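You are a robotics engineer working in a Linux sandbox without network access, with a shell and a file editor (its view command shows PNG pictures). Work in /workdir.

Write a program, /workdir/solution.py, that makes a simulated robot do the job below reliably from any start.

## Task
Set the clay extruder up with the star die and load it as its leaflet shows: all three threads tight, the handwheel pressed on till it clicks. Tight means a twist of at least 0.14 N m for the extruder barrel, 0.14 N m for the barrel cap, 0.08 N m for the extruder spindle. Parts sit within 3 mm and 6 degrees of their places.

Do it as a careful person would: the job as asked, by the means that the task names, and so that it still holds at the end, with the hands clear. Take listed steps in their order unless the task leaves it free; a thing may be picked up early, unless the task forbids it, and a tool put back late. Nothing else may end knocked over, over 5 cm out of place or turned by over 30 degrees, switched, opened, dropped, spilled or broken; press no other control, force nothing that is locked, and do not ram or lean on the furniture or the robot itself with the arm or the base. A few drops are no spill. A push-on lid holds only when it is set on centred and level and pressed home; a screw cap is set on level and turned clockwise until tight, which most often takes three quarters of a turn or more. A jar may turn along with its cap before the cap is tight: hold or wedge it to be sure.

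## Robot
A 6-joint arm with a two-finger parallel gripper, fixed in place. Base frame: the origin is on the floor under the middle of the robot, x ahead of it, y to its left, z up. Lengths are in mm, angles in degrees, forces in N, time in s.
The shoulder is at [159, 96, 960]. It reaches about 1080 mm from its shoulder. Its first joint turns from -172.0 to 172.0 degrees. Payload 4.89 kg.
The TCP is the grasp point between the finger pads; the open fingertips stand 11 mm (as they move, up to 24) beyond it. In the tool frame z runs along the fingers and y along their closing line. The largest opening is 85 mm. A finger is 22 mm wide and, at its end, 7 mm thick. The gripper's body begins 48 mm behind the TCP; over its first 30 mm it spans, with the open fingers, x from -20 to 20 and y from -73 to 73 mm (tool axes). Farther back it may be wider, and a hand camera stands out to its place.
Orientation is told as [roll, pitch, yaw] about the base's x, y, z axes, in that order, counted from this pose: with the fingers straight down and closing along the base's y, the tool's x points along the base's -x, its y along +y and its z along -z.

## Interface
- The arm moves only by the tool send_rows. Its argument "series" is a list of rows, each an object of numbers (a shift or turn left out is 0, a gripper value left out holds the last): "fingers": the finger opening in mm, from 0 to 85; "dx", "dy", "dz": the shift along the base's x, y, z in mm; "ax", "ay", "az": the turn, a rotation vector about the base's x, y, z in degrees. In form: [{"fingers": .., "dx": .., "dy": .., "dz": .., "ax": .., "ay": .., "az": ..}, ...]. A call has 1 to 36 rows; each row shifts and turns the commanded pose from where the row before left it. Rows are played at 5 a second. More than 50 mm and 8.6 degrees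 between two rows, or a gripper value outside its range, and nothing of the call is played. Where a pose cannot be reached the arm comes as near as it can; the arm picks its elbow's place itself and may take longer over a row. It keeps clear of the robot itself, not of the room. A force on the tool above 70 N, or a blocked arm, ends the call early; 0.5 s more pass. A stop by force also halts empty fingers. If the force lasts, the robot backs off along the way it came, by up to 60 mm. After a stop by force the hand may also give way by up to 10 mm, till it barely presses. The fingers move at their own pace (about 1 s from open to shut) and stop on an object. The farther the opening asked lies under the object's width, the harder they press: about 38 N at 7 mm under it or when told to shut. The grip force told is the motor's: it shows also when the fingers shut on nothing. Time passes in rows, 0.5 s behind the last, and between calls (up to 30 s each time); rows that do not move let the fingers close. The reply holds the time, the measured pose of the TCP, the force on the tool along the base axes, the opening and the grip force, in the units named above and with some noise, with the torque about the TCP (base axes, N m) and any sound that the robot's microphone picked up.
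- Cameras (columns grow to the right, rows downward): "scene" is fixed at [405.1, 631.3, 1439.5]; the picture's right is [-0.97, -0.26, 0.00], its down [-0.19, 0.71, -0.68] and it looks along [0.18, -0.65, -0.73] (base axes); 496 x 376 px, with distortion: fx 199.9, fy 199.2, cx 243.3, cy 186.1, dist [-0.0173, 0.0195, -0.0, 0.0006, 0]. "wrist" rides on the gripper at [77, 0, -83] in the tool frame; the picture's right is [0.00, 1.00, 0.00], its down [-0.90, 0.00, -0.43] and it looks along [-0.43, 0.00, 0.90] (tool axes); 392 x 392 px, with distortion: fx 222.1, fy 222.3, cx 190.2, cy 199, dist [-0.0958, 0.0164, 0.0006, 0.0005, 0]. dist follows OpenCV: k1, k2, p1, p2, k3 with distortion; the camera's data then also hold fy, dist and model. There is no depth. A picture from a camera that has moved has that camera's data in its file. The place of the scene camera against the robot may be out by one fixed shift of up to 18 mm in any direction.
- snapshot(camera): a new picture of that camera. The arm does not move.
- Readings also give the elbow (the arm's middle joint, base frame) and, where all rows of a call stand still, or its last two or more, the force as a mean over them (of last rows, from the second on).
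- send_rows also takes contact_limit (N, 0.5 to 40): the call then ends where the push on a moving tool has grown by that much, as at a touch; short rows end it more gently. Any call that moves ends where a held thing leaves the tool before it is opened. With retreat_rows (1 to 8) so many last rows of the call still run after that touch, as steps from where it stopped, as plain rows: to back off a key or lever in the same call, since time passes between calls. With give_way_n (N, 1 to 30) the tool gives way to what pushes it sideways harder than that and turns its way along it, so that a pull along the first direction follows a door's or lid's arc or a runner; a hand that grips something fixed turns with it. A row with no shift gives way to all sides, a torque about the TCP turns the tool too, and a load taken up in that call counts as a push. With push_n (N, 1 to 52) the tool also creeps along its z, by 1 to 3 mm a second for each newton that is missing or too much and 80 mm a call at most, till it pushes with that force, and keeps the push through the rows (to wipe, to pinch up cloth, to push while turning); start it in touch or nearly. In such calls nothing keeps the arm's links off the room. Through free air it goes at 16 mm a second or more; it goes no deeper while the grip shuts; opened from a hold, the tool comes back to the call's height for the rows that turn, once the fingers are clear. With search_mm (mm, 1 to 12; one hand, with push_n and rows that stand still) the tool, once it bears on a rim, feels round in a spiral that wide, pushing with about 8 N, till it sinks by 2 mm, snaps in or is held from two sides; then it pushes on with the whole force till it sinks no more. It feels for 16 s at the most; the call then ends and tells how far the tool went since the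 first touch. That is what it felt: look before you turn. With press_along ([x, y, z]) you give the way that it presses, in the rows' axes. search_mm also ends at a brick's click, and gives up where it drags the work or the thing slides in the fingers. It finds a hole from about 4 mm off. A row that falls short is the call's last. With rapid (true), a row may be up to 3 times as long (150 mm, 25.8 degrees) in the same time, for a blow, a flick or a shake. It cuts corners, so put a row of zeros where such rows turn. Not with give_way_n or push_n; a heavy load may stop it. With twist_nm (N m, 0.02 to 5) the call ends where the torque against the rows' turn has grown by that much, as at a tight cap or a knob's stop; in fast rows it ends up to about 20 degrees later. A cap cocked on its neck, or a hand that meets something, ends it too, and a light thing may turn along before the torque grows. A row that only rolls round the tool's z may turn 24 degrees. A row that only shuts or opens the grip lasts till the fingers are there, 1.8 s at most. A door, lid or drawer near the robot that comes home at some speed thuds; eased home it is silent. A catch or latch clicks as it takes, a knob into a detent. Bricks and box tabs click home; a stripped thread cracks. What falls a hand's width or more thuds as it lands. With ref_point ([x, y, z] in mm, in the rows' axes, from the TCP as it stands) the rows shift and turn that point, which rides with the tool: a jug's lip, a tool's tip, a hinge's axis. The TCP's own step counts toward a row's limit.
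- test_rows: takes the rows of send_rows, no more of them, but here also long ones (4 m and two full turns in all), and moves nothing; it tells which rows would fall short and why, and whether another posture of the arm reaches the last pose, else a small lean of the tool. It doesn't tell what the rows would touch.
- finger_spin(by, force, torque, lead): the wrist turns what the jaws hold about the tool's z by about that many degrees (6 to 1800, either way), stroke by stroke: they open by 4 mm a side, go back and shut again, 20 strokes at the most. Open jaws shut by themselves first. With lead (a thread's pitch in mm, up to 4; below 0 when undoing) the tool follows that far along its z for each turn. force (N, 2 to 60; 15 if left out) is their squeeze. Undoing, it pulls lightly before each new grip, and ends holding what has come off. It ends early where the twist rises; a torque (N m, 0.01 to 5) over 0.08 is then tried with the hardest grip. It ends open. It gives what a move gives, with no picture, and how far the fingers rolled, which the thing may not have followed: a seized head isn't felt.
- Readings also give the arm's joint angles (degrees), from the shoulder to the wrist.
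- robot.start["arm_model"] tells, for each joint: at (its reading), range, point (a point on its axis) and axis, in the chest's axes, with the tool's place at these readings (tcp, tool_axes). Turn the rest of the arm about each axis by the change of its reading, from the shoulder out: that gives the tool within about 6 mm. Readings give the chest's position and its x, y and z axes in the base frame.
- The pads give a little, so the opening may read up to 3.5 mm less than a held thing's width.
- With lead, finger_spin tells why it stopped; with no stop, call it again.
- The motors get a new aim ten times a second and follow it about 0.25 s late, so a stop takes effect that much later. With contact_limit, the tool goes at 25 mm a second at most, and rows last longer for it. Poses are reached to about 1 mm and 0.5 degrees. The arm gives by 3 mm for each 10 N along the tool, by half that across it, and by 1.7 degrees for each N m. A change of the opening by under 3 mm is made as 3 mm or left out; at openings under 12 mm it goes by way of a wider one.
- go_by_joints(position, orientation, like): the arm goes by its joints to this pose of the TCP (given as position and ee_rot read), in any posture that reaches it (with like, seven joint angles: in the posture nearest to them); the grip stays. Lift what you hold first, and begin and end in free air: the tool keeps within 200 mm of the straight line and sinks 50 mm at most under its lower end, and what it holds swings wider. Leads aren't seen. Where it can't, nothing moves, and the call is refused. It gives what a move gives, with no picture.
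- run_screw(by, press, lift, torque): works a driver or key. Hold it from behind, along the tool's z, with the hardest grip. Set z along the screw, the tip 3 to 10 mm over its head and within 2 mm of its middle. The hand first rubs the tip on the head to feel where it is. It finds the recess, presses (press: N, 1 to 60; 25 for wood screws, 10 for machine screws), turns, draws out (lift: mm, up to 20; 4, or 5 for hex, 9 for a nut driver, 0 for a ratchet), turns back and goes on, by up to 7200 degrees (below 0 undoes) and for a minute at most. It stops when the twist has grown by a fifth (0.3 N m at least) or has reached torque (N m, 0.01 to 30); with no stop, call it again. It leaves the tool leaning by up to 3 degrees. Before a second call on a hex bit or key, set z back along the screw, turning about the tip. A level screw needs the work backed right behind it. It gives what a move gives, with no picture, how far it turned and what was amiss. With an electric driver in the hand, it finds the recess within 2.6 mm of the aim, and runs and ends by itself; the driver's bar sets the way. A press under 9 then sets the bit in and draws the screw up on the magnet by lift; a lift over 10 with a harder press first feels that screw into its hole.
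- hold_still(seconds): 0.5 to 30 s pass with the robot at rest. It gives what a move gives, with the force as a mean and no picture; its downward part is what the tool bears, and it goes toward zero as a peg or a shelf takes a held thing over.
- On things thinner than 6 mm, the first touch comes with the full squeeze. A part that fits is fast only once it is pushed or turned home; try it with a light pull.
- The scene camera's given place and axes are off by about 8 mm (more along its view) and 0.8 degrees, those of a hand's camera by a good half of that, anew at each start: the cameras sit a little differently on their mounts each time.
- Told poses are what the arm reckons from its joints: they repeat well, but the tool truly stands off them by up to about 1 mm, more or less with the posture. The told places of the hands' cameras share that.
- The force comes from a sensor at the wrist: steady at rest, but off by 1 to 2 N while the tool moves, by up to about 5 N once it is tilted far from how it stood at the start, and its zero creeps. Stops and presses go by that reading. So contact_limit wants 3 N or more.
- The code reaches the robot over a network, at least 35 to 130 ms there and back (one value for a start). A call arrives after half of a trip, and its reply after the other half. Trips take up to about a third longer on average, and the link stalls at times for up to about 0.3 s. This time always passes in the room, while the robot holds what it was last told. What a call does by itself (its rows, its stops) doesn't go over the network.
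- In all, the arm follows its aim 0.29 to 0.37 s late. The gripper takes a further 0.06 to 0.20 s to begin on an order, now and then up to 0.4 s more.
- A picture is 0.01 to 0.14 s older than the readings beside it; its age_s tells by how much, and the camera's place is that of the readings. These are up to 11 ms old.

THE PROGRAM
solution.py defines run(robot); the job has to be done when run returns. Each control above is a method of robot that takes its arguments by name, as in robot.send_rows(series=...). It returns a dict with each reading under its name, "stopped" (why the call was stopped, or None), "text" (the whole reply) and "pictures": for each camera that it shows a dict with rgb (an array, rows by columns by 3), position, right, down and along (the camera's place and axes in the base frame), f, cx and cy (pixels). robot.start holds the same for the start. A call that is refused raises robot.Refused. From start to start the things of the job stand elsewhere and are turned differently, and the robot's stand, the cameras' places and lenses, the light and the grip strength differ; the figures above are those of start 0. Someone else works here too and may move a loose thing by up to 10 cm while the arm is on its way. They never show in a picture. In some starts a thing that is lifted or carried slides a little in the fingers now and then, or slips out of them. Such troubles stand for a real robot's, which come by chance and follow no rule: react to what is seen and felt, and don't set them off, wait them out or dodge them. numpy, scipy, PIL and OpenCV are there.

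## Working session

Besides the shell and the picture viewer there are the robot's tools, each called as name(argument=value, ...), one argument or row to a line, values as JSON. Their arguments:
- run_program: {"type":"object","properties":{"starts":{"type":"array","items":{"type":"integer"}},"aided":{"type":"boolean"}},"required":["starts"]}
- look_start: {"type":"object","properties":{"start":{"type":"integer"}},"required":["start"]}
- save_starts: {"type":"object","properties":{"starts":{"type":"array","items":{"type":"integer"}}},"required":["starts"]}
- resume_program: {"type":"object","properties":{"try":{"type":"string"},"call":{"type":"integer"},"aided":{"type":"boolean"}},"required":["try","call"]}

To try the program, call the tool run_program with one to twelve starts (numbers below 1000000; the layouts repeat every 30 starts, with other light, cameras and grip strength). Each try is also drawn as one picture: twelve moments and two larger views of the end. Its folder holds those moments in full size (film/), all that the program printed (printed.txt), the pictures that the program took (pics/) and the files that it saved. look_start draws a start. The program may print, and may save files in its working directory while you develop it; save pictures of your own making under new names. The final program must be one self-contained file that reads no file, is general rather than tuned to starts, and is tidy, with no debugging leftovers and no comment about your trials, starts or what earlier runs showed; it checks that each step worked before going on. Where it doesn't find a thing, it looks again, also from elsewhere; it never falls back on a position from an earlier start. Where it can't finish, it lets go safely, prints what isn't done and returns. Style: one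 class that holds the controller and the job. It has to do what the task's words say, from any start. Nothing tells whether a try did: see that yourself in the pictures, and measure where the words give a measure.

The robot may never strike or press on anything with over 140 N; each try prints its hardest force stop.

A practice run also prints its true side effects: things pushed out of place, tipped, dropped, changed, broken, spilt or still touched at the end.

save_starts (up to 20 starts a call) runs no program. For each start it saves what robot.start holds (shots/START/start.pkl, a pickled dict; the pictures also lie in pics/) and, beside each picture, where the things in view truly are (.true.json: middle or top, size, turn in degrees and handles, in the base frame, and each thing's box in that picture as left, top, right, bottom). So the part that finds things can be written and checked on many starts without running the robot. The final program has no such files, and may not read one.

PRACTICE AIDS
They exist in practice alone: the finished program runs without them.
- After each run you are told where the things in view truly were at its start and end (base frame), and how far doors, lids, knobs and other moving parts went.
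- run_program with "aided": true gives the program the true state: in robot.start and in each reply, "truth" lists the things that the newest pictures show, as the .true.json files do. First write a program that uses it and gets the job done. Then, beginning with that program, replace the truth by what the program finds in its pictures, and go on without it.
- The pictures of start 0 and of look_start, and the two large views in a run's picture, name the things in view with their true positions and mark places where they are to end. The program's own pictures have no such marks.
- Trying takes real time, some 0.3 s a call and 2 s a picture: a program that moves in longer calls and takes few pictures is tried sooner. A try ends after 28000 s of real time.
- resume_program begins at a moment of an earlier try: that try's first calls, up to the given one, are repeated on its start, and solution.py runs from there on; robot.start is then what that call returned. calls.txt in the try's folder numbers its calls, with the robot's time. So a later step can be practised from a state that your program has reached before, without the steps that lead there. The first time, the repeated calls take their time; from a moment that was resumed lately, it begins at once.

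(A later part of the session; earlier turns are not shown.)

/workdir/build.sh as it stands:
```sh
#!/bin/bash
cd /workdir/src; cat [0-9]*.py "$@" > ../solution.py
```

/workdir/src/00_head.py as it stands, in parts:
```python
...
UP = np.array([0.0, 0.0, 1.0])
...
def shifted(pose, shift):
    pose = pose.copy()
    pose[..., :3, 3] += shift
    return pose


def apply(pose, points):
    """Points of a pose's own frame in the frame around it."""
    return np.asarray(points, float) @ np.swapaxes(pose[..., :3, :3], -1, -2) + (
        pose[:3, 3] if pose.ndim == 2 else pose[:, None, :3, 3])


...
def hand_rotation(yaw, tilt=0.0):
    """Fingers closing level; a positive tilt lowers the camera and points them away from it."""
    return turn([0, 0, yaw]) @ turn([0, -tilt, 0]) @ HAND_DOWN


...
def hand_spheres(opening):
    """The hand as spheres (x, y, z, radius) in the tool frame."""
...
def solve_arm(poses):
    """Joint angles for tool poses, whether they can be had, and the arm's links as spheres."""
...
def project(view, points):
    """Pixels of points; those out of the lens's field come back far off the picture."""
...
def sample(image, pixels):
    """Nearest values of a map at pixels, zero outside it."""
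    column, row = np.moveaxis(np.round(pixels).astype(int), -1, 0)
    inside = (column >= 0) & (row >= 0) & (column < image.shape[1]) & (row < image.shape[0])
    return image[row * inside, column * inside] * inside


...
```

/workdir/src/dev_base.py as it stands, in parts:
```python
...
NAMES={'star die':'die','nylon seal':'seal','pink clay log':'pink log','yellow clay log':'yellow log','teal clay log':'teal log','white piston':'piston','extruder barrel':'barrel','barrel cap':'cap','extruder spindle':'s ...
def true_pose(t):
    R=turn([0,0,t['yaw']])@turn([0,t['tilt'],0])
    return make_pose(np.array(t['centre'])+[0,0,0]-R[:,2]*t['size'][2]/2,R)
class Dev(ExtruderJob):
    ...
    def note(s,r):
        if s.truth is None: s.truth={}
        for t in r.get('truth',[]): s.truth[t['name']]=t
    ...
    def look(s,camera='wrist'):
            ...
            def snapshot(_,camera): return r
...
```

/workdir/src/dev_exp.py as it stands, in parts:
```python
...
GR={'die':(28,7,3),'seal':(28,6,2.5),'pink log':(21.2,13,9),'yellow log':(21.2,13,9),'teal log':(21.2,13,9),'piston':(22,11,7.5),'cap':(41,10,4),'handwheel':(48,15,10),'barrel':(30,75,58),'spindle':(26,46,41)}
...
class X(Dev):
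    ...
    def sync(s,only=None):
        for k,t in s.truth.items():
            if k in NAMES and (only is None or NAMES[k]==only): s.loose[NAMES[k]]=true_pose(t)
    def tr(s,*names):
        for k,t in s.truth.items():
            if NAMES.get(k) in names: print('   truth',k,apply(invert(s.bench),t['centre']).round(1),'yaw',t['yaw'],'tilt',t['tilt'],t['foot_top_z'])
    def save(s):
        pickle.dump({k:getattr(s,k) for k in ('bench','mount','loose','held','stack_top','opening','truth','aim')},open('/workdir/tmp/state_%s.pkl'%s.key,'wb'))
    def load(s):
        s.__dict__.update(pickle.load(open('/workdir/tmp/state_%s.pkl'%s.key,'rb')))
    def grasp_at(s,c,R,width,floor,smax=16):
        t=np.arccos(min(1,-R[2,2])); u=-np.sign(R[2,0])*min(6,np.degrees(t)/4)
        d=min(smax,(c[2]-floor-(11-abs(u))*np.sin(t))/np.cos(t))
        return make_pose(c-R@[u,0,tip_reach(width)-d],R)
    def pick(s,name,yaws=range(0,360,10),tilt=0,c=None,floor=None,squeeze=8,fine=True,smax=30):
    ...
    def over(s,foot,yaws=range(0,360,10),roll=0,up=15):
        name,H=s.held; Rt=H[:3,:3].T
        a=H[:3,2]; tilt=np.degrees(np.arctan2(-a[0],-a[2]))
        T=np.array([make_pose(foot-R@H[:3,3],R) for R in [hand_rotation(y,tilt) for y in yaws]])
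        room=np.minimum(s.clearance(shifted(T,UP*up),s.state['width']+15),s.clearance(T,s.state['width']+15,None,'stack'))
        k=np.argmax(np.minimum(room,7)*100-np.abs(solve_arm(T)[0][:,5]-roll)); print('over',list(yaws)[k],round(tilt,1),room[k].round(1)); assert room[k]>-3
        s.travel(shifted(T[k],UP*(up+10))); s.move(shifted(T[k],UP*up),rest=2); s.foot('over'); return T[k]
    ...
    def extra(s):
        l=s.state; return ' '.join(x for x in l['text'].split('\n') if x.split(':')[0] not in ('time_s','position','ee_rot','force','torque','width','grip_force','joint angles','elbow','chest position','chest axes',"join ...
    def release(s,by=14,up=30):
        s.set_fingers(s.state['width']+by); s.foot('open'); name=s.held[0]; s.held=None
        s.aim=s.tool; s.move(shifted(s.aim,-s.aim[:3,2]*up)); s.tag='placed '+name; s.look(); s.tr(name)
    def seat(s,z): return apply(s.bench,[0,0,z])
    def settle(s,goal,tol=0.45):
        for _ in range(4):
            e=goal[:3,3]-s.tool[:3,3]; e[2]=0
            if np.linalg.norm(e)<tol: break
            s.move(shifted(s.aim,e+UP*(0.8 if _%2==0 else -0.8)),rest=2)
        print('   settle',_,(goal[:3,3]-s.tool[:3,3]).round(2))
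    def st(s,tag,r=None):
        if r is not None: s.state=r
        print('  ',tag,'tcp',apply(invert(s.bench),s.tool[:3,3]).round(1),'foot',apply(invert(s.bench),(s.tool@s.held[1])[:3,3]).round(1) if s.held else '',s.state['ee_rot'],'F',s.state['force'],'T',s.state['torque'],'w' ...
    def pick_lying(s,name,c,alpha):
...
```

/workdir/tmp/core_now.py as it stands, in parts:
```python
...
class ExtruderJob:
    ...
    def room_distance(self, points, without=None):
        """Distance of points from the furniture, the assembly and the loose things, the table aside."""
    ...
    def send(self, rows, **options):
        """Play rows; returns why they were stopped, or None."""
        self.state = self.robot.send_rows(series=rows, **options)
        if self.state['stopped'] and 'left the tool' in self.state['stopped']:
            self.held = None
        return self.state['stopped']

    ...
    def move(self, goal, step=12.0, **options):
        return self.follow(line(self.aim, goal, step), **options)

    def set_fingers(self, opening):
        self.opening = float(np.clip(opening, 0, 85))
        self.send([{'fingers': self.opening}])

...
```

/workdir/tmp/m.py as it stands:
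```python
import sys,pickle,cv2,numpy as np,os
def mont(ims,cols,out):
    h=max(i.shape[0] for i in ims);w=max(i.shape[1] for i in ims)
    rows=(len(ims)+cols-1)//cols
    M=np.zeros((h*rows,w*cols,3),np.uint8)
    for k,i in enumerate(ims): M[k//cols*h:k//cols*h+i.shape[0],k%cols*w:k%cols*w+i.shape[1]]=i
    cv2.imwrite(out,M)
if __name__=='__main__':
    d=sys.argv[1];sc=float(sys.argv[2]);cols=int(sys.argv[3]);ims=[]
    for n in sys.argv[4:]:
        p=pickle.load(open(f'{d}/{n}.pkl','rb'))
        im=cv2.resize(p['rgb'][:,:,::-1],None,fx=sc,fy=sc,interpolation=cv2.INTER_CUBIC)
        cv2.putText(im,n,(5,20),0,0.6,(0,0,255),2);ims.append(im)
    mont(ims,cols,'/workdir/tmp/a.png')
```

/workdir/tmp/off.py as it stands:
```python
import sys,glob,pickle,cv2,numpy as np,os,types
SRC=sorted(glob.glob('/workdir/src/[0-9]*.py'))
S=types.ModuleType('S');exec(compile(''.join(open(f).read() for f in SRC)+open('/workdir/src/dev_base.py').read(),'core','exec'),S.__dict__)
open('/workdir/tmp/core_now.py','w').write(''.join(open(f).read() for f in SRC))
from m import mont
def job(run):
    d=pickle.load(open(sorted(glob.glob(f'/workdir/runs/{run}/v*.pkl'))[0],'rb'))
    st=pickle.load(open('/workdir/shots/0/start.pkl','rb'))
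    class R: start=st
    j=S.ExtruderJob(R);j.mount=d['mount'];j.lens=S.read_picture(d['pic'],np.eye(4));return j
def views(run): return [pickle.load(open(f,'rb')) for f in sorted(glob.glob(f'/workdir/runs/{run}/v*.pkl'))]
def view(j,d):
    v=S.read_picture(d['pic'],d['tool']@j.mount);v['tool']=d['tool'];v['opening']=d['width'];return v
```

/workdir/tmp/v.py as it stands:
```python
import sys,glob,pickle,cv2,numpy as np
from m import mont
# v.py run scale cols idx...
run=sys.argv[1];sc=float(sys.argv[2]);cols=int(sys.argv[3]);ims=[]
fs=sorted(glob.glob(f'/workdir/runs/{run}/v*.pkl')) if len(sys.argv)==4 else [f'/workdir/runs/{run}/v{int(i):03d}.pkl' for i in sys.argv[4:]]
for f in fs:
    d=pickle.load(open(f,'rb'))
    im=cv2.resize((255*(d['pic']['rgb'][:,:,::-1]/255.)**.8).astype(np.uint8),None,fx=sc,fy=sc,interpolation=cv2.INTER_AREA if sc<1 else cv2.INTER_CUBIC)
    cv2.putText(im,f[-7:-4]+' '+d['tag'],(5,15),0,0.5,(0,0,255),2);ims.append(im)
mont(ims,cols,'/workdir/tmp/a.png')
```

resume_program(
  try="014_start30",
  call=163,
  aided=true,
)

```text
start 30: the program ran to its end; ended at 362 s after 10 calls; force stops 0; side effects: none; picture: runs/015_start30/film.png
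truly, at the start (base frame, mm): star die middle [530.0, 135.0, 746.0], turned 60.0 degrees; nylon seal middle [760.0, 329.0, 744.0], turned 124.0 degrees; pink clay log middle [687.0, 229.0, 748.0], turned 117.0 degrees; yellow clay log middle [626.0, 260.0, 748.0], turned -90.0 degrees; teal clay log middle [731.0, 199.0, 748.0], turned -142.0 degrees; white piston middle [962.0, 121.0, 747.0], turned -86.0 degrees; extruder barrel middle [818.0, 141.0, 760.0], turned -94.0 degrees; barrel cap middle [558.0, 240.0, 750.0], turned 177.0 degrees; extruder spindle middle [619.0, 60.0, 753.0], turned 103.0 degrees; red handwheel middle [909.0, 75.0, 750.0], turned 156.0 degrees; green lid middle [405.0, 234.0, 746.0], turned -45.0 degrees; red lid middle [354.0, 286.0, 746.0], turned -45.0 degrees; hair die middle [663.0, 359.0, 746.0], turned -45.0 degrees; ribbon die middle [747.0, 274.0, 746.0], turned -45.0 degrees; clay tub strip middle [355.0, 390.0, 755.0], turned -45.0 degrees; purple lid middle [302.0, 337.0, 746.0], turned -45.0 degrees
truly, at the end (base frame, mm): star die middle [698.0, 132.0, 799.0], turned 30.0 degrees; nylon seal middle [698.0, 132.0, 808.0], turned 170.0 degrees; pink clay log middle [687.0, 229.0, 748.0], turned 117.0 degrees; yellow clay log middle [626.0, 260.0, 748.0], turned -90.0 degrees; teal clay log middle [731.0, 199.0, 748.0], turned -142.0 degrees; white piston middle [962.0, 121.0, 747.0], turned -86.0 degrees; extruder barrel middle [698.0, 132.0, 836.0], turned 22.0 degrees; barrel cap middle [558.0, 240.0, 750.0], turned 177.0 degrees; extruder spindle middle [619.0, 60.0, 753.0], turned 103.0 degrees; red handwheel middle [909.0, 75.0, 750.0], turned 156.0 degrees; spindle block middle [811.0, 33.0, 758.0], turned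 -45.0 degrees; ribbon die middle [747.0, 274.0, 746.0], turned -45.0 degrees; hair die middle [663.0, 359.0, 746.0], turned -45.0 degrees; extruder leaflet middle [955.0, 344.0, 873.0], turned -46.0 degrees; green lid middle [405.0, 234.0, 746.0], turned -45.0 degrees; wooden tray middle [546.0, 447.0, 752.0], turned -45.0 degrees
   start tcp [ -0.6  -0.2 163.6] foot [-0.4  0.4 81. ] [0.2, -0.1, 0.0] F [0.6, -0.3, -1.9] T [0.03, 0.09, 0.02] w 31.5 g 38.9 t 281.6 taken
   down tcp [ -0.6  -0.7 137. ] foot [-0.3 -0.2 54.4] [0.1, -0.1, 0.0] F [-0.2, -0.2, -0.6] T [-0.02, 0.07, 0.02] w 31.5 g 39.1 t 287.1 stopped in row 24: the force on the tool changed by as much as was asked; the commanded pose now lies on the row's line, as far along as the tool got
   truth star die [-0.2  0.  59. ] yaw 30.0 tilt 0 [793.0, 806.0]
   truth nylon seal [-0.2  0.  68. ] yaw 170.0 tilt 0 [803.0, 812.0]
   truth extruder barrel [ -0.2   0.  100. ] yaw -179.0 tilt 0 [795.0, 885.0]
   push tcp [ -0.6  -0.7 137. ] foot [-0.3 -0.2 54.4] [0.1, -0.1, -0.1] F [-1.2, -0.5, 6.1] T [0.01, 0.15, 0.01] w 31.5 g 38.6 t 289.0 mean force: [-1.76, -0.64, 6.27]
   turn tcp [ -1.   -0.1 137.2] foot [-0.6  0.1 54.6] [0.1, 0.0, -39.7] F [-4.5, 1.4, 6.0] T [-0.03, -0.01, 0.06] w 31.5 g 38.8 t 291.0 mean force: [-4.13, 1.31, 6.47]
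   turn tcp [ -0.9   0.5 137.1] foot [-0.5  0.3 54.5] [0.1, 0.0, -79.8] F [0.3, 2.1, 7.6] T [-0.01, 0.1, 0.04] w 31.5 g 39.0 t 293.0 mean force: [0.82, 2.2, 6.47]
   turn tcp [ -0.5   0.7 136.7] foot [-0.2  0.4 54.1] [0.1, 0.0, -119.7] F [1.6, 2.5, 5.5] T [-0.05, 0.14, 0.04] w 31.5 g 38.4 t 295.0 mean force: [1.63, 2.1, 6.54]
   turn tcp [  0.2   0.7 136.5] foot [ 0.1  0.2 53.9] [0.1, 0.0, -159.7] F [4.2, 0.1, 5.9] T [0.06, 0.19, 0.05] w 31.5 g 39.2 t 296.9 mean force: [4.46, -0.04, 6.19]
   truth star die [-0.2  0.  59. ] yaw 30.0 tilt 0 [793.0, 806.0]
   truth nylon seal [-0.2  0.  68. ] yaw 170.0 tilt 0 [803.0, 812.0]
   truth extruder barrel [-0.2  0.  99. ] yaw 22.0 tilt 0 [794.0, 884.0]
   spin tcp [ -0.5  -0.5 135.1] foot [ 0.5 -1.2 52.5] [-0.8, 0.4, 20.6] F [0.8, -0.8, -0.8] T [0.11, 0.11, -0.01] w 47.5 g 0.0 t 362.2 mean force: [0.88, -0.82, -0.93] fingers rolled: 720.0 strokes: 6
   truth star die [-0.2  0.  59. ] yaw 30.0 tilt 0 [793.0, 806.0]
   truth nylon seal [-0.2  0.  68. ] yaw 170.0 tilt 0 [803.0, 812.0]
   truth extruder barrel [-0.2  0.  96. ] yaw 22.0 tilt 0 [791.0, 881.0]
```

```bash
cd /workdir/src; cat > exp.py <<'E'
def run(robot):
    j=X(robot); j.key='c'; j.load(); j.st('start')
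    j.st('spin',robot.finger_spin(by=1440,force=30,torque=0.2,lead=1.5))
    j.look(); j.tr('barrel','seal','die')
    j.aim=j.tool; j.set_fingers(15); j.st('grip')
    for k in range(10):
        s=j.send([{'az':-2}]*2+[{}]*4); j.st('turn')
        if abs(j.state['torque'][2])>0.3: break
    j.look(); j.tr('barrel','seal','die')
    j.release(20,50); j.key='d'; j.stack_top=141; j.save()
E
../build.sh dev_base.py dev_exp.py exp.py; tail -1 ../runs/015_start30/calls.txt
```

```text
173 362.3 s snapshot
```

resume_program(
  try="015_start30",
  call=173,
  aided=true,
)

```text
start 30: the program ran to its end; ended at 402 s after 10 calls; force stops 0; side effects: none; picture: runs/016_start30/film.png
truly, at the start (base frame, mm): star die middle [530.0, 135.0, 746.0], turned 60.0 degrees; nylon seal middle [760.0, 329.0, 744.0], turned 124.0 degrees; pink clay log middle [687.0, 229.0, 748.0], turned 117.0 degrees; yellow clay log middle [626.0, 260.0, 748.0], turned -90.0 degrees; teal clay log middle [731.0, 199.0, 748.0], turned -142.0 degrees; white piston middle [962.0, 121.0, 747.0], turned -86.0 degrees; extruder barrel middle [818.0, 141.0, 760.0], turned -94.0 degrees; barrel cap middle [558.0, 240.0, 750.0], turned 177.0 degrees; extruder spindle middle [619.0, 60.0, 753.0], turned 103.0 degrees; red handwheel middle [909.0, 75.0, 750.0], turned 156.0 degrees; green lid middle [405.0, 234.0, 746.0], turned -45.0 degrees; red lid middle [354.0, 286.0, 746.0], turned -45.0 degrees; hair die middle [663.0, 359.0, 746.0], turned -45.0 degrees; ribbon die middle [747.0, 274.0, 746.0], turned -45.0 degrees; clay tub strip middle [355.0, 390.0, 755.0], turned -45.0 degrees; purple lid middle [302.0, 337.0, 746.0], turned -45.0 degrees
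truly, at the end (base frame, mm): star die middle [698.0, 132.0, 799.0], turned 30.0 degrees; nylon seal middle [698.0, 132.0, 808.0], turned 170.0 degrees; pink clay log middle [687.0, 229.0, 748.0], turned 117.0 degrees; yellow clay log middle [626.0, 260.0, 748.0], turned -90.0 degrees; teal clay log middle [731.0, 199.0, 748.0], turned -142.0 degrees; white piston middle [962.0, 121.0, 747.0], turned -86.0 degrees; extruder barrel middle [698.0, 132.0, 835.0], turned -179.0 degrees; barrel cap middle [558.0, 240.0, 750.0], turned 177.0 degrees; extruder spindle middle [619.0, 60.0, 753.0], turned 103.0 degrees; red handwheel middle [909.0, 75.0, 750.0], turned 156.0 degrees; spindle block middle [811.0, 33.0, 758.0], turned -45.0 degrees; ribbon die middle [747.0, 274.0, 746.0], turned -45.0 degrees; hair die middle [663.0, 359.0, 746.0], turned -45.0 degrees; extruder leaflet middle [955.0, 344.0, 873.0], turned -46.0 degrees; green lid middle [405.0, 234.0, 746.0], turned -45.0 degrees; wooden tray middle [546.0, 447.0, 752.0], turned -45.0 degrees
   start tcp [ -0.3  -0.7 134.9] foot [ 0.7 -1.3 52.3] [-0.8, 0.4, 20.6] F [0.6, -0.8, -0.9] T [0.1, 0.07, -0.01] w 47.5 g 0.1 t 362.3 taken
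   spin tcp [ -0.2  -0.3 134.6] foot [ 0.2 -0.5 52. ] [-0.3, 0.2, -1.0] F [0.8, -0.5, -0.7] T [0.06, 0.11, -0.01] w 47.2 g 0.1 t 390.4 mean force: [0.91, -0.69, -0.78] fingers rolled: 191.0 strokes: 4 stopped: the twist at the wrist rose to the torque asked for
   truth star die [-0.2  0.  59. ] yaw 30.0 tilt 0 [793.0, 806.0]
   truth nylon seal [-0.2  0.  68. ] yaw 170.0 tilt 0 [803.0, 812.0]
   truth extruder barrel [-0.2  0.  95. ] yaw -170.0 tilt 0 [790.0, 880.0]
   grip tcp [ -0.2  -0.3 134.6] foot [ 0.2 -0.5 52. ] [-0.3, 0.2, -1.0] F [0.9, -0.9, -0.6] T [0.12, 0.11, -0.01] w 30.8 g 39.1 t 392.1 mean force: [0.86, -0.79, -0.66]
   turn tcp [ -0.3  -0.4 134.6] foot [-0.1 -0.6 52. ] [-0.2, 0.3, -4.2] F [0.8, -0.5, -0.4] T [0.11, 0.15, 0.21] w 30.8 g 38.9 t 394.1 mean force: [0.91, -0.63, -0.64]
   turn tcp [ -0.2  -0.3 134.6] foot [-0.2 -0.6 52. ] [-0.2, 0.4, -8.3] F [1.0, -1.3, -1.1] T [0.29, 0.05, 0.22] w 30.8 g 39.0 t 396.1 mean force: [0.82, -1.1, -1.18]
   turn tcp [ -0.2  -0.3 134.6] foot [-0.4 -0.6 52. ] [-0.1, 0.5, -12.0] F [1.7, -1.0, -0.4] T [0.17, 0.26, 0.52] w 30.8 g 39.0 t 398.1 mean force: [1.35, -1.19, -0.45]
   truth star die [-0.2  0.  59. ] yaw 30.0 tilt 0 [793.0, 806.0]
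   truth nylon seal [-0.2  0.  68. ] yaw 170.0 tilt 0 [803.0, 812.0]
   truth extruder barrel [-0.2  0.  95. ] yaw -179.0 tilt 0 [790.0, 880.0]
   open foot [-0.49 -0.67 52.  ] F [0.8, -0.9, -0.8] T [0.11, 0.1, 0.02] w 50.8 mean force: [0.98, -0.88, -0.63]
   truth extruder barrel [-0.2  0.  95. ] yaw -179.0 tilt 0 [790.0, 880.0]
```

```bash
cd /workdir/src; cat > exp.py <<'E'
def run(robot):
    j=X(robot); j.key='d'; j.load()
    for name in ('pink log','yellow log','teal log','piston'):
        j.pick(name,squeeze=3); T=j.over(j.seat(140),up=6); j.settle(T); j.look()
        j.move(shifted(j.aim,-UP*(6+GR[name][2]-1)),0.8,contact_limit=3); j.st('down')
        j.release(12,25); j.move(shifted(j.aim,-j.aim[:3,0]*77),20,rest=3); j.look(); j.tr(name)
    j.key='e'; j.save()
    j.pick('cap',squeeze=12); T=j.over(j.seat(140),up=6); j.settle(T); j.look()
    j.move(shifted(j.aim,-UP*25),1,contact_limit=4); j.st('down'); j.look(); j.tr('cap'); j.key='f'; j.save()
E
../build.sh dev_base.py dev_exp.py exp.py; tail -1 ../runs/016_start30/calls.txt
```

```text
183 401.8 s snapshot
```

resume_program(
  try="016_start30",
  call=183,
  aided=true,
)

```text
start 30: the program ran to its end; ended at 564 s after 98 calls; force stops 0; side effects: press cap is still touched; picture: runs/017_start30/film.png
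truly, at the start (base frame, mm): star die middle [530.0, 135.0, 746.0], turned 60.0 degrees; nylon seal middle [760.0, 329.0, 744.0], turned 124.0 degrees; pink clay log middle [687.0, 229.0, 748.0], turned 117.0 degrees; yellow clay log middle [626.0, 260.0, 748.0], turned -90.0 degrees; teal clay log middle [731.0, 199.0, 748.0], turned -142.0 degrees; white piston middle [962.0, 121.0, 747.0], turned -86.0 degrees; extruder barrel middle [818.0, 141.0, 760.0], turned -94.0 degrees; barrel cap middle [558.0, 240.0, 750.0], turned 177.0 degrees; extruder spindle middle [619.0, 60.0, 753.0], turned 103.0 degrees; red handwheel middle [909.0, 75.0, 750.0], turned 156.0 degrees; green lid middle [405.0, 234.0, 746.0], turned -45.0 degrees; red lid middle [354.0, 286.0, 746.0], turned -45.0 degrees; hair die middle [663.0, 359.0, 746.0], turned -45.0 degrees; ribbon die middle [747.0, 274.0, 746.0], turned -45.0 degrees; clay tub strip middle [355.0, 390.0, 755.0], turned -45.0 degrees; purple lid middle [302.0, 337.0, 746.0], turned -45.0 degrees
truly, at the end (base frame, mm): nylon seal middle [698.0, 133.0, 807.0], turned 170.0 degrees; pink clay log middle [698.0, 133.0, 819.0], turned 60.0 degrees; yellow clay log middle [697.0, 132.0, 835.0], turned -115.0 degrees; teal clay log middle [697.0, 132.0, 851.0], turned -166.0 degrees; extruder barrel middle [698.0, 132.0, 835.0], turned -179.0 degrees; barrel cap middle [698.0, 132.0, 885.0], turned 166.0 degrees; extruder spindle middle [619.0, 60.0, 753.0], turned 103.0 degrees; red handwheel middle [909.0, 75.0, 750.0], turned 156.0 degrees; spindle block middle [811.0, 33.0, 758.0], turned -45.0 degrees; ribbon die middle [747.0, 274.0, 746.0], turned -45.0 degrees; hair die middle [663.0, 359.0, 746.0], turned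 -45.0 degrees; extruder leaflet middle [955.0, 344.0, 873.0], turned -46.0 degrees; green lid middle [405.0, 234.0, 746.0], turned -45.0 degrees; wooden tray middle [546.0, 447.0, 752.0], turned -45.0 degrees; red lid middle [354.0, 286.0, 746.0], turned -45.0 degrees
85, -0.03, -1.11]
   truth yellow clay log [-0.2  0.  95. ] yaw -116.0 tilt 4 [826.0, 844.0]
   truth yellow clay log [-0.2  0.  95. ] yaw -116.0 tilt 4 [826.0, 844.0]
pick teal log 20 4.8
  fit [0.05 0.41]
   grip t 474.0 p [730.9, 199.4, 773.7] e [0.4, 0.0, 20.2] F [0.7, -0.7, -1.1] T [0.09, 0.11, 0.02] w 21.2 g 17.0 stop None | mean force: [0.87, -0.6, -1.0]
  held [-0.14 -0.09 33.7 ]
over 0 0.0 15.5
   over foot [ -0.8   -0.27 145.9 ] F [2.0, -1.1, -1.1] T [0.15, 0.26, 0.03] w 21.2 mean force: [1.46, -1.02, -1.25]
   settle 3 [-0.14 -0.35 -6.1 ]
   down tcp [ -0.3   0.3 165. ] foot [ -0.2   0.4 131.3] [0.2, 0.0, 0.1] F [1.6, -0.1, -1.3] T [0.01, 0.21, 0.01] w 21.2 g 16.8 t 491.5 
   open foot [ -0.23   0.43 131.3 ] F [1.5, -0.2, -1.3] T [0.01, 0.21, 0.01] w 33.2 mean force: [1.56, -0.22, -1.18]
   truth teal clay log [ -0.9  -0.7 111. ] yaw -166.0 tilt 3 [843.0, 860.0]
   truth teal clay log [ -0.9  -0.7 111. ] yaw -166.0 tilt 3 [843.0, 860.0]
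pick piston 100 8.9
  fit [-0.41 -0.69]
   grip t 510.3 p [960.8, 119.8, 771.8] e [0.3, -0.1, 99.9] F [1.7, 0.0, -0.7] T [0.01, 0.25, 0.02] w 22.0 g 16.9 stop None | mean force: [1.63, 0.03, -0.95]
  held [-0.32 -0.06 31.8 ]
over 0 0.1 13.7
   over foot [  0.25  -0.47 146.01] F [1.3, -1.2, -1.1] T [0.16, 0.18, 0.02] w 22.0 mean force: [1.39, -0.91, -1.22]
   settle 3 [-0.28 -0.28 -5.7 ]
   down tcp [ -0.4   0.1 165.3] foot [ -0.    0.5 133.5] [0.2, -0.4, -0.2] F [1.3, -0.3, -0.1] T [0.02, 0.22, 0.01] w 22.0 g 17.3 t 528.6 
   open foot [ -0.04   0.52 133.51] F [1.5, -0.2, -0.2] T [0.01, 0.2, 0.0] w 34.0 mean force: [1.57, -0.13, -0.26]
   truth white piston [ -0.2   0.  126. ] yaw 163.0 tilt 3 [858.0, 874.0]
   truth white piston [ -0.2   0.  126. ] yaw 163.0 tilt 3 [858.0, 874.0]
pick cap 10 16.7
  fit [-0.26  0.56]
   grip t 546.8 p [557.3, 239.6, 766.6] e [-0.1, 0.1, 10.2] F [1.2, 0.1, 0.2] T [-0.04, 0.17, 0.02] w 40.8 g 38.9 stop None | mean force: [1.05, 0.2, 0.03]
  held [-0.65  0.02 26.6 ]
over 0 -0.1 11.6
   over foot [  0.78  -0.82 145.6 ] F [0.9, -0.1, -1.1] T [-0.02, 0.13, 0.01] w 40.8 mean force: [1.07, -0.14, -1.18]
   settle 3 [ 0.19  0.54 -6.4 ]
   down tcp [ -0.5  -0.5 161.5] foot [ -0.1  -0.1 134.9] [-0.2, 0.2, 0.2] F [0.9, -0.5, -0.9] T [0.12, 0.14, 0.01] w 40.8 g 38.9 t 563.5 stopped in row 13: the force on the tool changed by as much as was asked; the commanded pose now lies on the row's line, as far along as the tool got
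   truth barrel cap [ -0.2   0.  145. ] yaw 166.0 tilt 0 [875.0, 895.0]
```

```bash
cd /workdir/src; cat > exp.py <<'E'
def run(robot):
    j=X(robot); j.key='f'; j.load(); j.aim=j.tool
    j.send([{'az':a} for a in (8,8,-8,-8,-8,-8,-8,-8,-8,-8,0,0)],push_n=6); j.st('twist')
    j.st('spin',robot.finger_spin(by=1800,force=30,torque=0.2,lead=1.5))
    j.look(); j.tr('barrel','cap')
    j.aim=j.tool; j.set_fingers(25); j.st('grip')
    for k in range(10):
        s=j.send([{'az':-1.5}]+[{}]*3); print('     ',j.state['ee_rot'][2],j.state['torque'][2])
        if abs(j.state['torque'][2])>0.27: break
    j.release(20,50); j.tr('barrel'); j.key='g'; j.stack_top=152; j.save()
    j.pick_lying('spindle',46.5,45)
    T=j.over(apply(j.bench,[150,10,37]),up=6); j.settle(T); j.look(); j.tr('spindle')
    j.move(shifted(j.aim,-UP*45),1.2,contact_limit=4); j.st('down'); j.look(); j.tr('spindle'); j.key='h'; j.save()
E
../build.sh dev_base.py dev_exp.py exp.py; tail -1 ../runs/017_start30/calls.txt
```

```text
281 563.7 s snapshot
```

resume_program(
  try="017_start30",
  call=281,
  aided=true,
)

```text
start 30: the program ran to its end; ended at 692 s after 31 calls; force stops 0; side effects: press block is still touched; picture: runs/018_start30/film.png
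truly, at the start (base frame, mm): star die middle [530.0, 135.0, 746.0], turned 60.0 degrees; nylon seal middle [760.0, 329.0, 744.0], turned 124.0 degrees; pink clay log middle [687.0, 229.0, 748.0], turned 117.0 degrees; yellow clay log middle [626.0, 260.0, 748.0], turned -90.0 degrees; teal clay log middle [731.0, 199.0, 748.0], turned -142.0 degrees; white piston middle [962.0, 121.0, 747.0], turned -86.0 degrees; extruder barrel middle [818.0, 141.0, 760.0], turned -94.0 degrees; barrel cap middle [558.0, 240.0, 750.0], turned 177.0 degrees; extruder spindle middle [619.0, 60.0, 753.0], turned 103.0 degrees; red handwheel middle [909.0, 75.0, 750.0], turned 156.0 degrees; green lid middle [405.0, 234.0, 746.0], turned -45.0 degrees; red lid middle [354.0, 286.0, 746.0], turned -45.0 degrees; hair die middle [663.0, 359.0, 746.0], turned -45.0 degrees; ribbon die middle [747.0, 274.0, 746.0], turned -45.0 degrees; clay tub strip middle [355.0, 390.0, 755.0], turned -45.0 degrees; purple lid middle [302.0, 337.0, 746.0], turned -45.0 degrees
truly, at the end (base frame, mm): teal clay log middle [698.0, 132.0, 851.0], turned -166.0 degrees; extruder barrel middle [698.0, 132.0, 835.0], turned -170.0 degrees; barrel cap middle [698.0, 132.0, 880.0], turned -176.0 degrees; extruder spindle middle [619.0, 60.0, 753.0], turned 103.0 degrees; red handwheel middle [909.0, 75.0, 750.0], turned 156.0 degrees; spindle block middle [811.0, 33.0, 758.0], turned -45.0 degrees; ribbon die middle [747.0, 274.0, 746.0], turned -45.0 degrees; extruder leaflet middle [955.0, 344.0, 873.0], turned -46.0 degrees; hair die middle [663.0, 359.0, 746.0], turned -45.0 degrees
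   twist tcp [ -0.5  -0.2 161. ] foot [  0.   -0.2 134.4] [-0.1, 0.2, -47.8] F [2.1, 2.0, 4.5] T [0.03, 0.25, 0.05] w 40.8 g 39.1 t 566.9 mean force: [2.29, 2.32, 4.55]
   spin tcp [ -0.1  -0.5 158.5] foot [ -0.4  -1.1 131.9] [-0.5, 0.0, -147.4] F [1.7, -0.4, -1.5] T [0.03, 0.24, 0.0] w 60.8 g 0.0 t 638.2 mean force: [1.57, -0.33, -1.69] fingers rolled: 1000.0 strokes: 7
   truth extruder barrel [-0.2  0.  95. ] yaw -170.0 tilt 0 [790.0, 880.0]
   truth barrel cap [ -0.2   0.  140. ] yaw -161.0 tilt 0 [870.0, 890.0]
   grip tcp [ -0.1  -0.5 158.6] foot [ -0.4  -1.1 132. ] [-0.5, 0.0, -147.4] F [1.7, -0.4, -1.5] T [0.01, 0.24, 0.0] w 40.8 g 38.7 t 640.0 mean force: [1.69, -0.47, -1.47]
      -148.8 0.11
      -150.1 0.12
      -151.6 0.15
      -153.1 0.14
      -154.6 0.17
      -156.2 0.18
      -157.4 0.19
      -159.1 0.21
      -160.2 0.22
      -161.9 0.23
   open foot [ -0.66  -1.01 132.  ] F [1.0, -0.2, -0.9] T [0.01, 0.14, 0.01] w 60.8 mean force: [0.81, -0.28, -0.93]
   truth barrel cap [ -0.2   0.  140. ] yaw -176.0 tilt 0 [870.0, 890.0]
   truth extruder barrel [-0.2  0.  95. ] yaw -170.0 tilt 0 [790.0, 880.0]
  option 283 45 -6.8
  option 103 -45 -6.8
   grip tcp [-22.  -96.6  31.9] foot  [0.6, -44.9, -77.3] F [3.1, -1.0, -0.9] T [-0.03, 0.21, -0.24] w 13.5 g 0.1 t 671.3 mean force: [3.16, -1.25, -0.8]
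   truth extruder spindle [  -5.1 -106.7   13. ] yaw 103.0 tilt 90 [740.0, 766.0]
   lifted tcp [-22.4 -96.8  81.5] foot [  21.1 -123.7   62.6] [0.6, -44.9, -77.3] F [2.1, -0.7, -0.7] T [-0.04, 0.12, -0.15] w 14.0 g 0.1 t 673.7 
over 50 -45.1 26.5
   over foot [149.93  10.1   42.74] F [1.2, -0.4, -0.8] T [-0.08, 0.1, -0.08] w 14.0 mean force: [1.32, -0.6, -1.06]
   settle 0 [ 0.18 -0.06 -5.81]
   truth extruder spindle [  -5.1 -106.7   13. ] yaw 103.0 tilt 90 [740.0, 766.0]
   down tcp [148.   29.2  61.5] foot [149.8  10.4  10.3] [-0.1, 45.0, 50.1] F [1.1, -0.2, 0.1] T [-0.08, 0.04, -0.06] w 14.0 g 0.0 t 691.4 stopped in row 31: the force on the tool changed by as much as was asked; the commanded pose now lies on the row's line, as far along as the tool got
   truth extruder spindle [  -5.1 -106.7   13. ] yaw 103.0 tilt 90 [740.0, 766.0]
```

```bash
cd /workdir/tmp; python3 v.py 018_start30 1.3 3 3 4 6; cat ../runs/018_start30/calls.txt | tail -32 | head -24 | tr '\n' ';'
```

```text
281 563.7 s snapshot;282 566.9 s send_rows;283 638.2 s finger_spin;284 638.4 s snapshot;285 640.0 s send_rows;286 641.6 s send_rows;287 643.2 s send_rows;288 644.8 s send_rows;289 646.4 s send_rows;290 648.0 s send_rows;291 649.6 s send_rows;292 651.1 s send_rows;293 652.7 s send_rows;294 654.4 s send_rows;295 655.9 s send_rows;296 657.3 s send_rows;297 659.3 s send_rows;298 659.4 s snapshot;299 660.6 s send_rows;300 666.3 s send_rows;301 666.4 s snapshot;302 668.0 s send_rows;303 669.7 s send_rows;304 671.3 s send_rows;
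```

View /workdir/tmp/a.png

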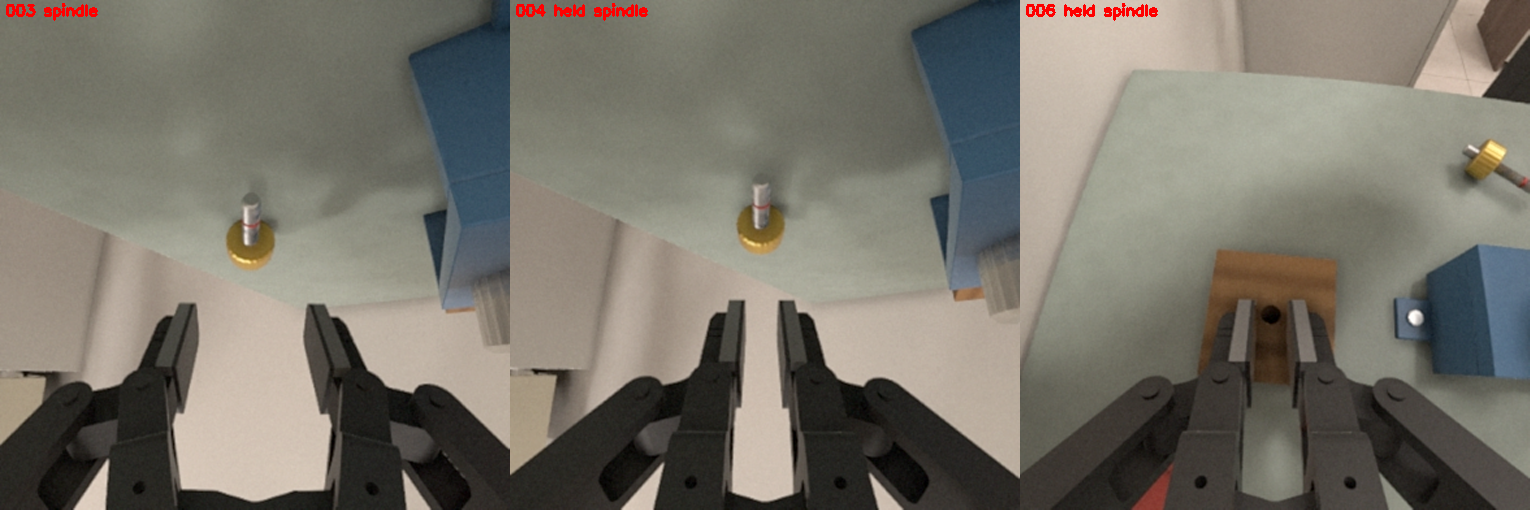

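```bash
cd /workdir/tmp; cat > q.py <<'E'
from off import *
exec(open('/workdir/src/dev_exp.py').read(),S.__dict__)
j=job('018_start30'); j.__class__=S.X; j.key='g'; j.load()
P=j.loose['spindle']; print(P.round(1))
for y,t in ((283,45),(103,-45)):
    g=j.grasp_at(S.apply(P,[0,0,46.5]),S.hand_rotation(y,t),26,742,16); print(g[:3,3])
    sp=S.hand_spheres(46); h=S.apply(g,sp[:,:3]); z=h[:,2]-sp[:,3]-740; k=z.argmin(); print(sp[k],z[k])
    d=j.room_distance(h,'spindle')-sp[:,3]; print(sp[d.argmin()],d.min(), j.room_distance(S.solve_arm(g[None])[2],'spindle').round()-55)
M=pickle.load(open('mounts.pkl','rb'))
for r in M:
    j=job(r);j.mount=M[r]
    for d in views(r):
        if d['tag']=='spindle':
            t=[t for t in d['truth'] if 'spindle' in t['name'] and 'block' not in t['name']][0];P=S.true_pose(t);v=view(j,d)
            print(r,t['yaw'],t['tilt'],t['foot_top_z'],[S.sample(v['blue'],S.project(v,S.apply(P,[0,0,h]))).round(2) for h in (16.5,46.5)])
E
python3 q.py
```

```text
[[ -0.   -1.   -0.2 626.1]
 [  0.   -0.2   1.   29.3]
 [ -1.    0.    0.  753. ]
 [  0.    0.    0.    1. ]]
[614.42510398  79.81605175 766.82257669]
[11.         23.         21.84711974  0.        ] 3.5961555781689185
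[  5.          50.92526316 -45.17821925  10.        ] -6.767132025236606 [[ 85. 100. 117. 156. 177. 126. 113. 113. 149. 185. 221. 267. 337.]]
[614.42510398  79.81605175 766.82257669]
[-11.          23.          21.84711974   0.        ] 3.596155578168805
[ -5.         -50.92526316 -45.17821925  10.        ] -6.7671320252367195 [[ 85. 100. 117. 156. 177. 126. 113. 113. 149. 185. 221. 267. 337.]]
006_start1 42.0 90 [740.0, 766.0] [np.float32(-0.99), np.float32(-0.19)]
006_start4 62.0 90 [740.0, 766.0] [np.float32(-0.95), np.float32(-0.01)]
007_start30 103.0 90 [740.0, 766.0] [np.float32(-0.9), np.float32(-0.06)]
007_start32 76.0 90 [740.0, 766.0] [np.float32(-0.92), np.float32(-0.14)]
007_start33 39.0 90 [740.0, 766.0] [np.float32(-0.77), np.float32(-0.07)]
007_start35 -173.0 90 [740.0, 766.0] [np.float32(-0.81), np.float32(-0.09)]
007_start38 -4.0 90 [740.0, 766.0] [np.float32(-0.94), np.float32(-0.1)]
007_start39 55.0 90 [740.0, 766.0] [np.float32(-0.73), np.float32(-0.08)]
007_start41 103.0 90 [740.0, 766.0] [np.float32(-0.64), np.float32(-0.04)]
007_start46 -132.0 90 [740.0, 766.0] [np.float32(-0.92), np.float32(-0.08)]
007_start48 83.0 90 [740.0, 766.0] [np.float32(-0.8), np.float32(-0.06)]
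007_start49 28.0 90 [740.0, 766.0] [np.float32(-0.86), np.float32(-0.06)]
007_start50 -81.0 90 [740.0, 766.0] [np.float32(-0.92), np.float32(-0.14)]
007_start53 146.0 90 [740.0, 766.0] [np.float32(-0.87), np.float32(-0.05)]
```

```bash
cd /workdir/src; sed -i "s/    R=turn(\[0,0,t\['yaw'\]\])@turn(\[0,t\['tilt'\],0\])/    R=turn([0,0,t['yaw']+180*(t['name']=='extruder spindle' and t['tilt']>45)])@turn([0,t['tilt'],0])/" dev_base.py
cat >> dev_exp.py <<'E'
    def yaws(s,tag):
        r=s.robot.snapshot(camera='wrist'); s.note(r); print('    ',tag,[(NAMES[t['name']],t['yaw'],t['tilt'],t['foot_top_z'][0]) for t in r['truth'] if NAMES.get(t['name']) in ('barrel','cap','spindle','handwheel') and t['centre'][2]>790])
E
cat > exp.py <<'E'
def run(robot):
    j=X(robot); j.key='f'; j.load(); j.aim=j.tool; j.yaws('start')
    j.send([{'az':a} for a in (8,8,0,0)],push_n=6); j.st('back'); j.yaws('back')
    j.send([{'az':a} for a in [-8]*8+[0,0]],push_n=6); j.st('twist'); j.yaws('fwd')
    for k in range(3):
        j.st('spin',robot.finger_spin(by=300,force=30,torque=0.2,lead=1.5)); j.yaws('spin')
    j.st('spin',robot.finger_spin(by=600,force=30,torque=0.2,lead=1.5)); j.yaws('spin')
    j.aim=j.tool; j.set_fingers(25); j.st('grip')
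    for k in range(40):
        s=j.send([{'az':-3}]+[{}]*2); print(j.state['ee_rot'][2],j.state['torque'][2],j.extra()[32:],end='; ')
        if k%5==4: j.yaws('')
E
../build.sh dev_base.py dev_exp.py exp.py
```

```text
(no output)
```

resume_program(
  try="017_start30",
  call=281,
  aided=true,
)

```text
start 30: the program ran to its end; ended at 736 s after 62 calls; force stops 0; side effects: press cap is still touched; picture: runs/019_start30/film.png
truly, at the start (base frame, mm): star die middle [530.0, 135.0, 746.0], turned 60.0 degrees; nylon seal middle [760.0, 329.0, 744.0], turned 124.0 degrees; pink clay log middle [687.0, 229.0, 748.0], turned 117.0 degrees; yellow clay log middle [626.0, 260.0, 748.0], turned -90.0 degrees; teal clay log middle [731.0, 199.0, 748.0], turned -142.0 degrees; white piston middle [962.0, 121.0, 747.0], turned -86.0 degrees; extruder barrel middle [818.0, 141.0, 760.0], turned -94.0 degrees; barrel cap middle [558.0, 240.0, 750.0], turned 177.0 degrees; extruder spindle middle [619.0, 60.0, 753.0], turned 103.0 degrees; red handwheel middle [909.0, 75.0, 750.0], turned 156.0 degrees; green lid middle [405.0, 234.0, 746.0], turned -45.0 degrees; red lid middle [354.0, 286.0, 746.0], turned -45.0 degrees; hair die middle [663.0, 359.0, 746.0], turned -45.0 degrees; ribbon die middle [747.0, 274.0, 746.0], turned -45.0 degrees; clay tub strip middle [355.0, 390.0, 755.0], turned -45.0 degrees; purple lid middle [302.0, 337.0, 746.0], turned -45.0 degrees
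truly, at the end (base frame, mm): nylon seal middle [698.0, 133.0, 807.0], turned 170.0 degrees; pink clay log middle [698.0, 133.0, 819.0], turned 59.0 degrees; yellow clay log middle [697.0, 132.0, 835.0], turned -116.0 degrees; teal clay log middle [698.0, 132.0, 851.0], turned -166.0 degrees; extruder barrel middle [698.0, 132.0, 835.0], turned -179.0 degrees; barrel cap middle [698.0, 132.0, 880.0], turned 166.0 degrees; extruder spindle middle [619.0, 60.0, 753.0], turned 103.0 degrees; red handwheel middle [909.0, 75.0, 750.0], turned 156.0 degrees; spindle block middle [811.0, 33.0, 758.0], turned -45.0 degrees; ribbon die middle [747.0, 274.0, 746.0], turned -45.0 degrees; hair die middle [663.0, 359.0, 746.0], turned -45.0 degrees; extruder leaflet middle [955.0, 344.0, 873.0], turned -46.0 degrees; green lid middle [405.0, 234.0, 746.0], turned -45.0 degrees; wooden tray middle [546.0, 447.0, 752.0], turned -45.0 degrees; red lid middle [354.0, 286.0, 746.0], turned -45.0 degrees
6] [-0.2, 0.2, -47.6] F [2.3, 2.5, 5.4] T [-0.05, 0.27, 0.05] w 40.8 g 38.6 t 568.4 mean force: [2.43, 2.65, 5.51]
     fwd [('barrel', -167.0, 0, 790.0), ('cap', 119.0, 0, 874.0)]
   spin tcp [ -0.   -0.1 160.7] foot [  0.    0.3 134.1] [0.3, 0.7, 12.2] F [1.3, 0.1, -0.8] T [-0.04, 0.19, 0.03] w 60.8 g 0.0 t 599.0 mean force: [1.09, -0.06, -0.79] fingers rolled: 300.0 strokes: 4
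     spin [('barrel', -167.0, 0, 790.0), ('cap', 179.0, 0, 873.0)]
   spin tcp [  0.4  -1.1 160. ] foot [  0.4  -1.7 133.4] [-0.6, 0.3, -107.7] F [0.8, 0.0, -0.6] T [-0.03, 0.11, 0.02] w 60.8 g 0.0 t 620.5 mean force: [0.96, 0.39, -0.8] fingers rolled: 300.0 strokes: 3
     spin [('barrel', -167.0, 0, 790.0), ('cap', -122.0, 0, 872.0)]
   spin tcp [  0.1   0.  159.5] foot [  0.5  -0.1 132.9] [-0.2, 0.6, -47.2] F [0.7, 0.1, -1.0] T [-0.03, 0.1, 0.01] w 60.8 g 0.1 t 650.8 mean force: [0.35, 0.0, -1.11] fingers rolled: 300.0 strokes: 3
     spin [('barrel', -167.0, 0, 790.0), ('cap', -61.0, 0, 871.0)]
   spin tcp [  0.2  -0.2 159.5] foot [  0.1   0.4 132.9] [0.8, 0.5, 14.5] F [0.7, -0.7, -1.2] T [0.06, 0.1, 0.02] w 60.8 g 0.1 t 678.0 mean force: [0.87, -0.71, -1.03] fingers rolled: 101.0 strokes: 4 stopped: the twist at the wrist rose to the torque asked for
     spin [('barrel', -174.0, 0, 790.0), ('cap', 179.0, 0, 870.0)]
   grip tcp [  0.3  -0.1 159.6] foot [  0.1   0.5 133. ] [0.8, 0.5, 14.5] F [0.9, -0.8, -0.7] T [0.09, 0.12, 0.02] w 40.5 g 39.2 t 679.7 mean force: [0.81, -0.82, -0.98]
12.0 0.24 ; 8.9 0.26 ; 6.1 0.26 ; 2.8 0.26 ; 0.9 0.79 ;       [('barrel', -179.0, 0, 790.0), ('cap', 166.0, 0, 870.0)]
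-1.6 1.03 ; -5.0 0.88 ; -8.2 0.82 ; -11.0 0.74 ; -14.4 0.61 ;       [('barrel', -179.0, 0, 790.0), ('cap', 166.0, 0, 870.0)]
-17.6 0.54 ; -20.4 0.46 ; -24.1 0.29 ; -27.0 0.35 ; -29.4 0.65 ;       [('barrel', -179.0, 0, 790.0), ('cap', 166.0, 0, 870.0)]
-31.7 1.04 ; -34.9 0.88 ; -38.3 0.81 ; -41.0 0.72 ; -44.4 0.64 ;       [('barrel', -179.0, 0, 790.0), ('cap', 166.0, 0, 870.0)]
-47.5 0.6 ; -50.5 0.61 ; -53.1 0.66 ; -56.4 0.59 ; -59.6 0.66 ;       [('barrel', -179.0, 0, 790.0), ('cap', 166.0, 0, 870.0)]
-62.5 0.64 ; -65.5 0.68 ; -68.2 0.71 ; -71.1 0.66 ; -74.6 0.64 ;       [('barrel', -179.0, 0, 790.0), ('cap', 166.0, 0, 870.0)]
-77.4 0.56 ; -80.5 0.44 ; -84.2 0.26 ; -86.8 0.42 ; -89.0 0.78 ;       [('barrel', -179.0, 0, 790.0), ('cap', 166.0, 0, 870.0)]
-91.9 1.0 ; -95.1 0.89 ; -98.2 0.82 ; -101.0 0.73 ; -104.4 0.62 ;       [('barrel', -179.0, 0, 790.0), ('cap', 166.0, 0, 870.0)]
```

```bash
cd /workdir/src; cat > exp.py <<'E'
def run(robot):
    j=X(robot); j.key='f'; j.load(); j.aim=j.tool
    j.release(20,50); j.stack_top=152; j.sync('spindle')
    j.pick_lying('spindle',46.5,45)
    T=j.over(apply(j.bench,[150,10,37]),up=6); j.settle(T); j.look(); j.tr('spindle')
    j.move(shifted(j.aim,-UP*45),1.2,contact_limit=4); j.st('down'); j.look(); j.tr('spindle')
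    j.release(16,40); j.sync('spindle'); j.key='h'; j.save()
    j.pick('spindle',squeeze=12,fine=False); j.move(shifted(j.aim,UP*15)); j.tr('spindle')
    T=j.over(j.seat(150),up=6); j.settle(T); j.look()
    j.move(shifted(j.aim,-UP*35),1,contact_limit=4); j.st('down'); j.look(); j.tr('spindle'); j.key='i'; j.save()
E
../build.sh dev_base.py dev_exp.py exp.py; tail -1 ../runs/019_start30/calls.txt
```

```text
343 736.4 s snapshot
```

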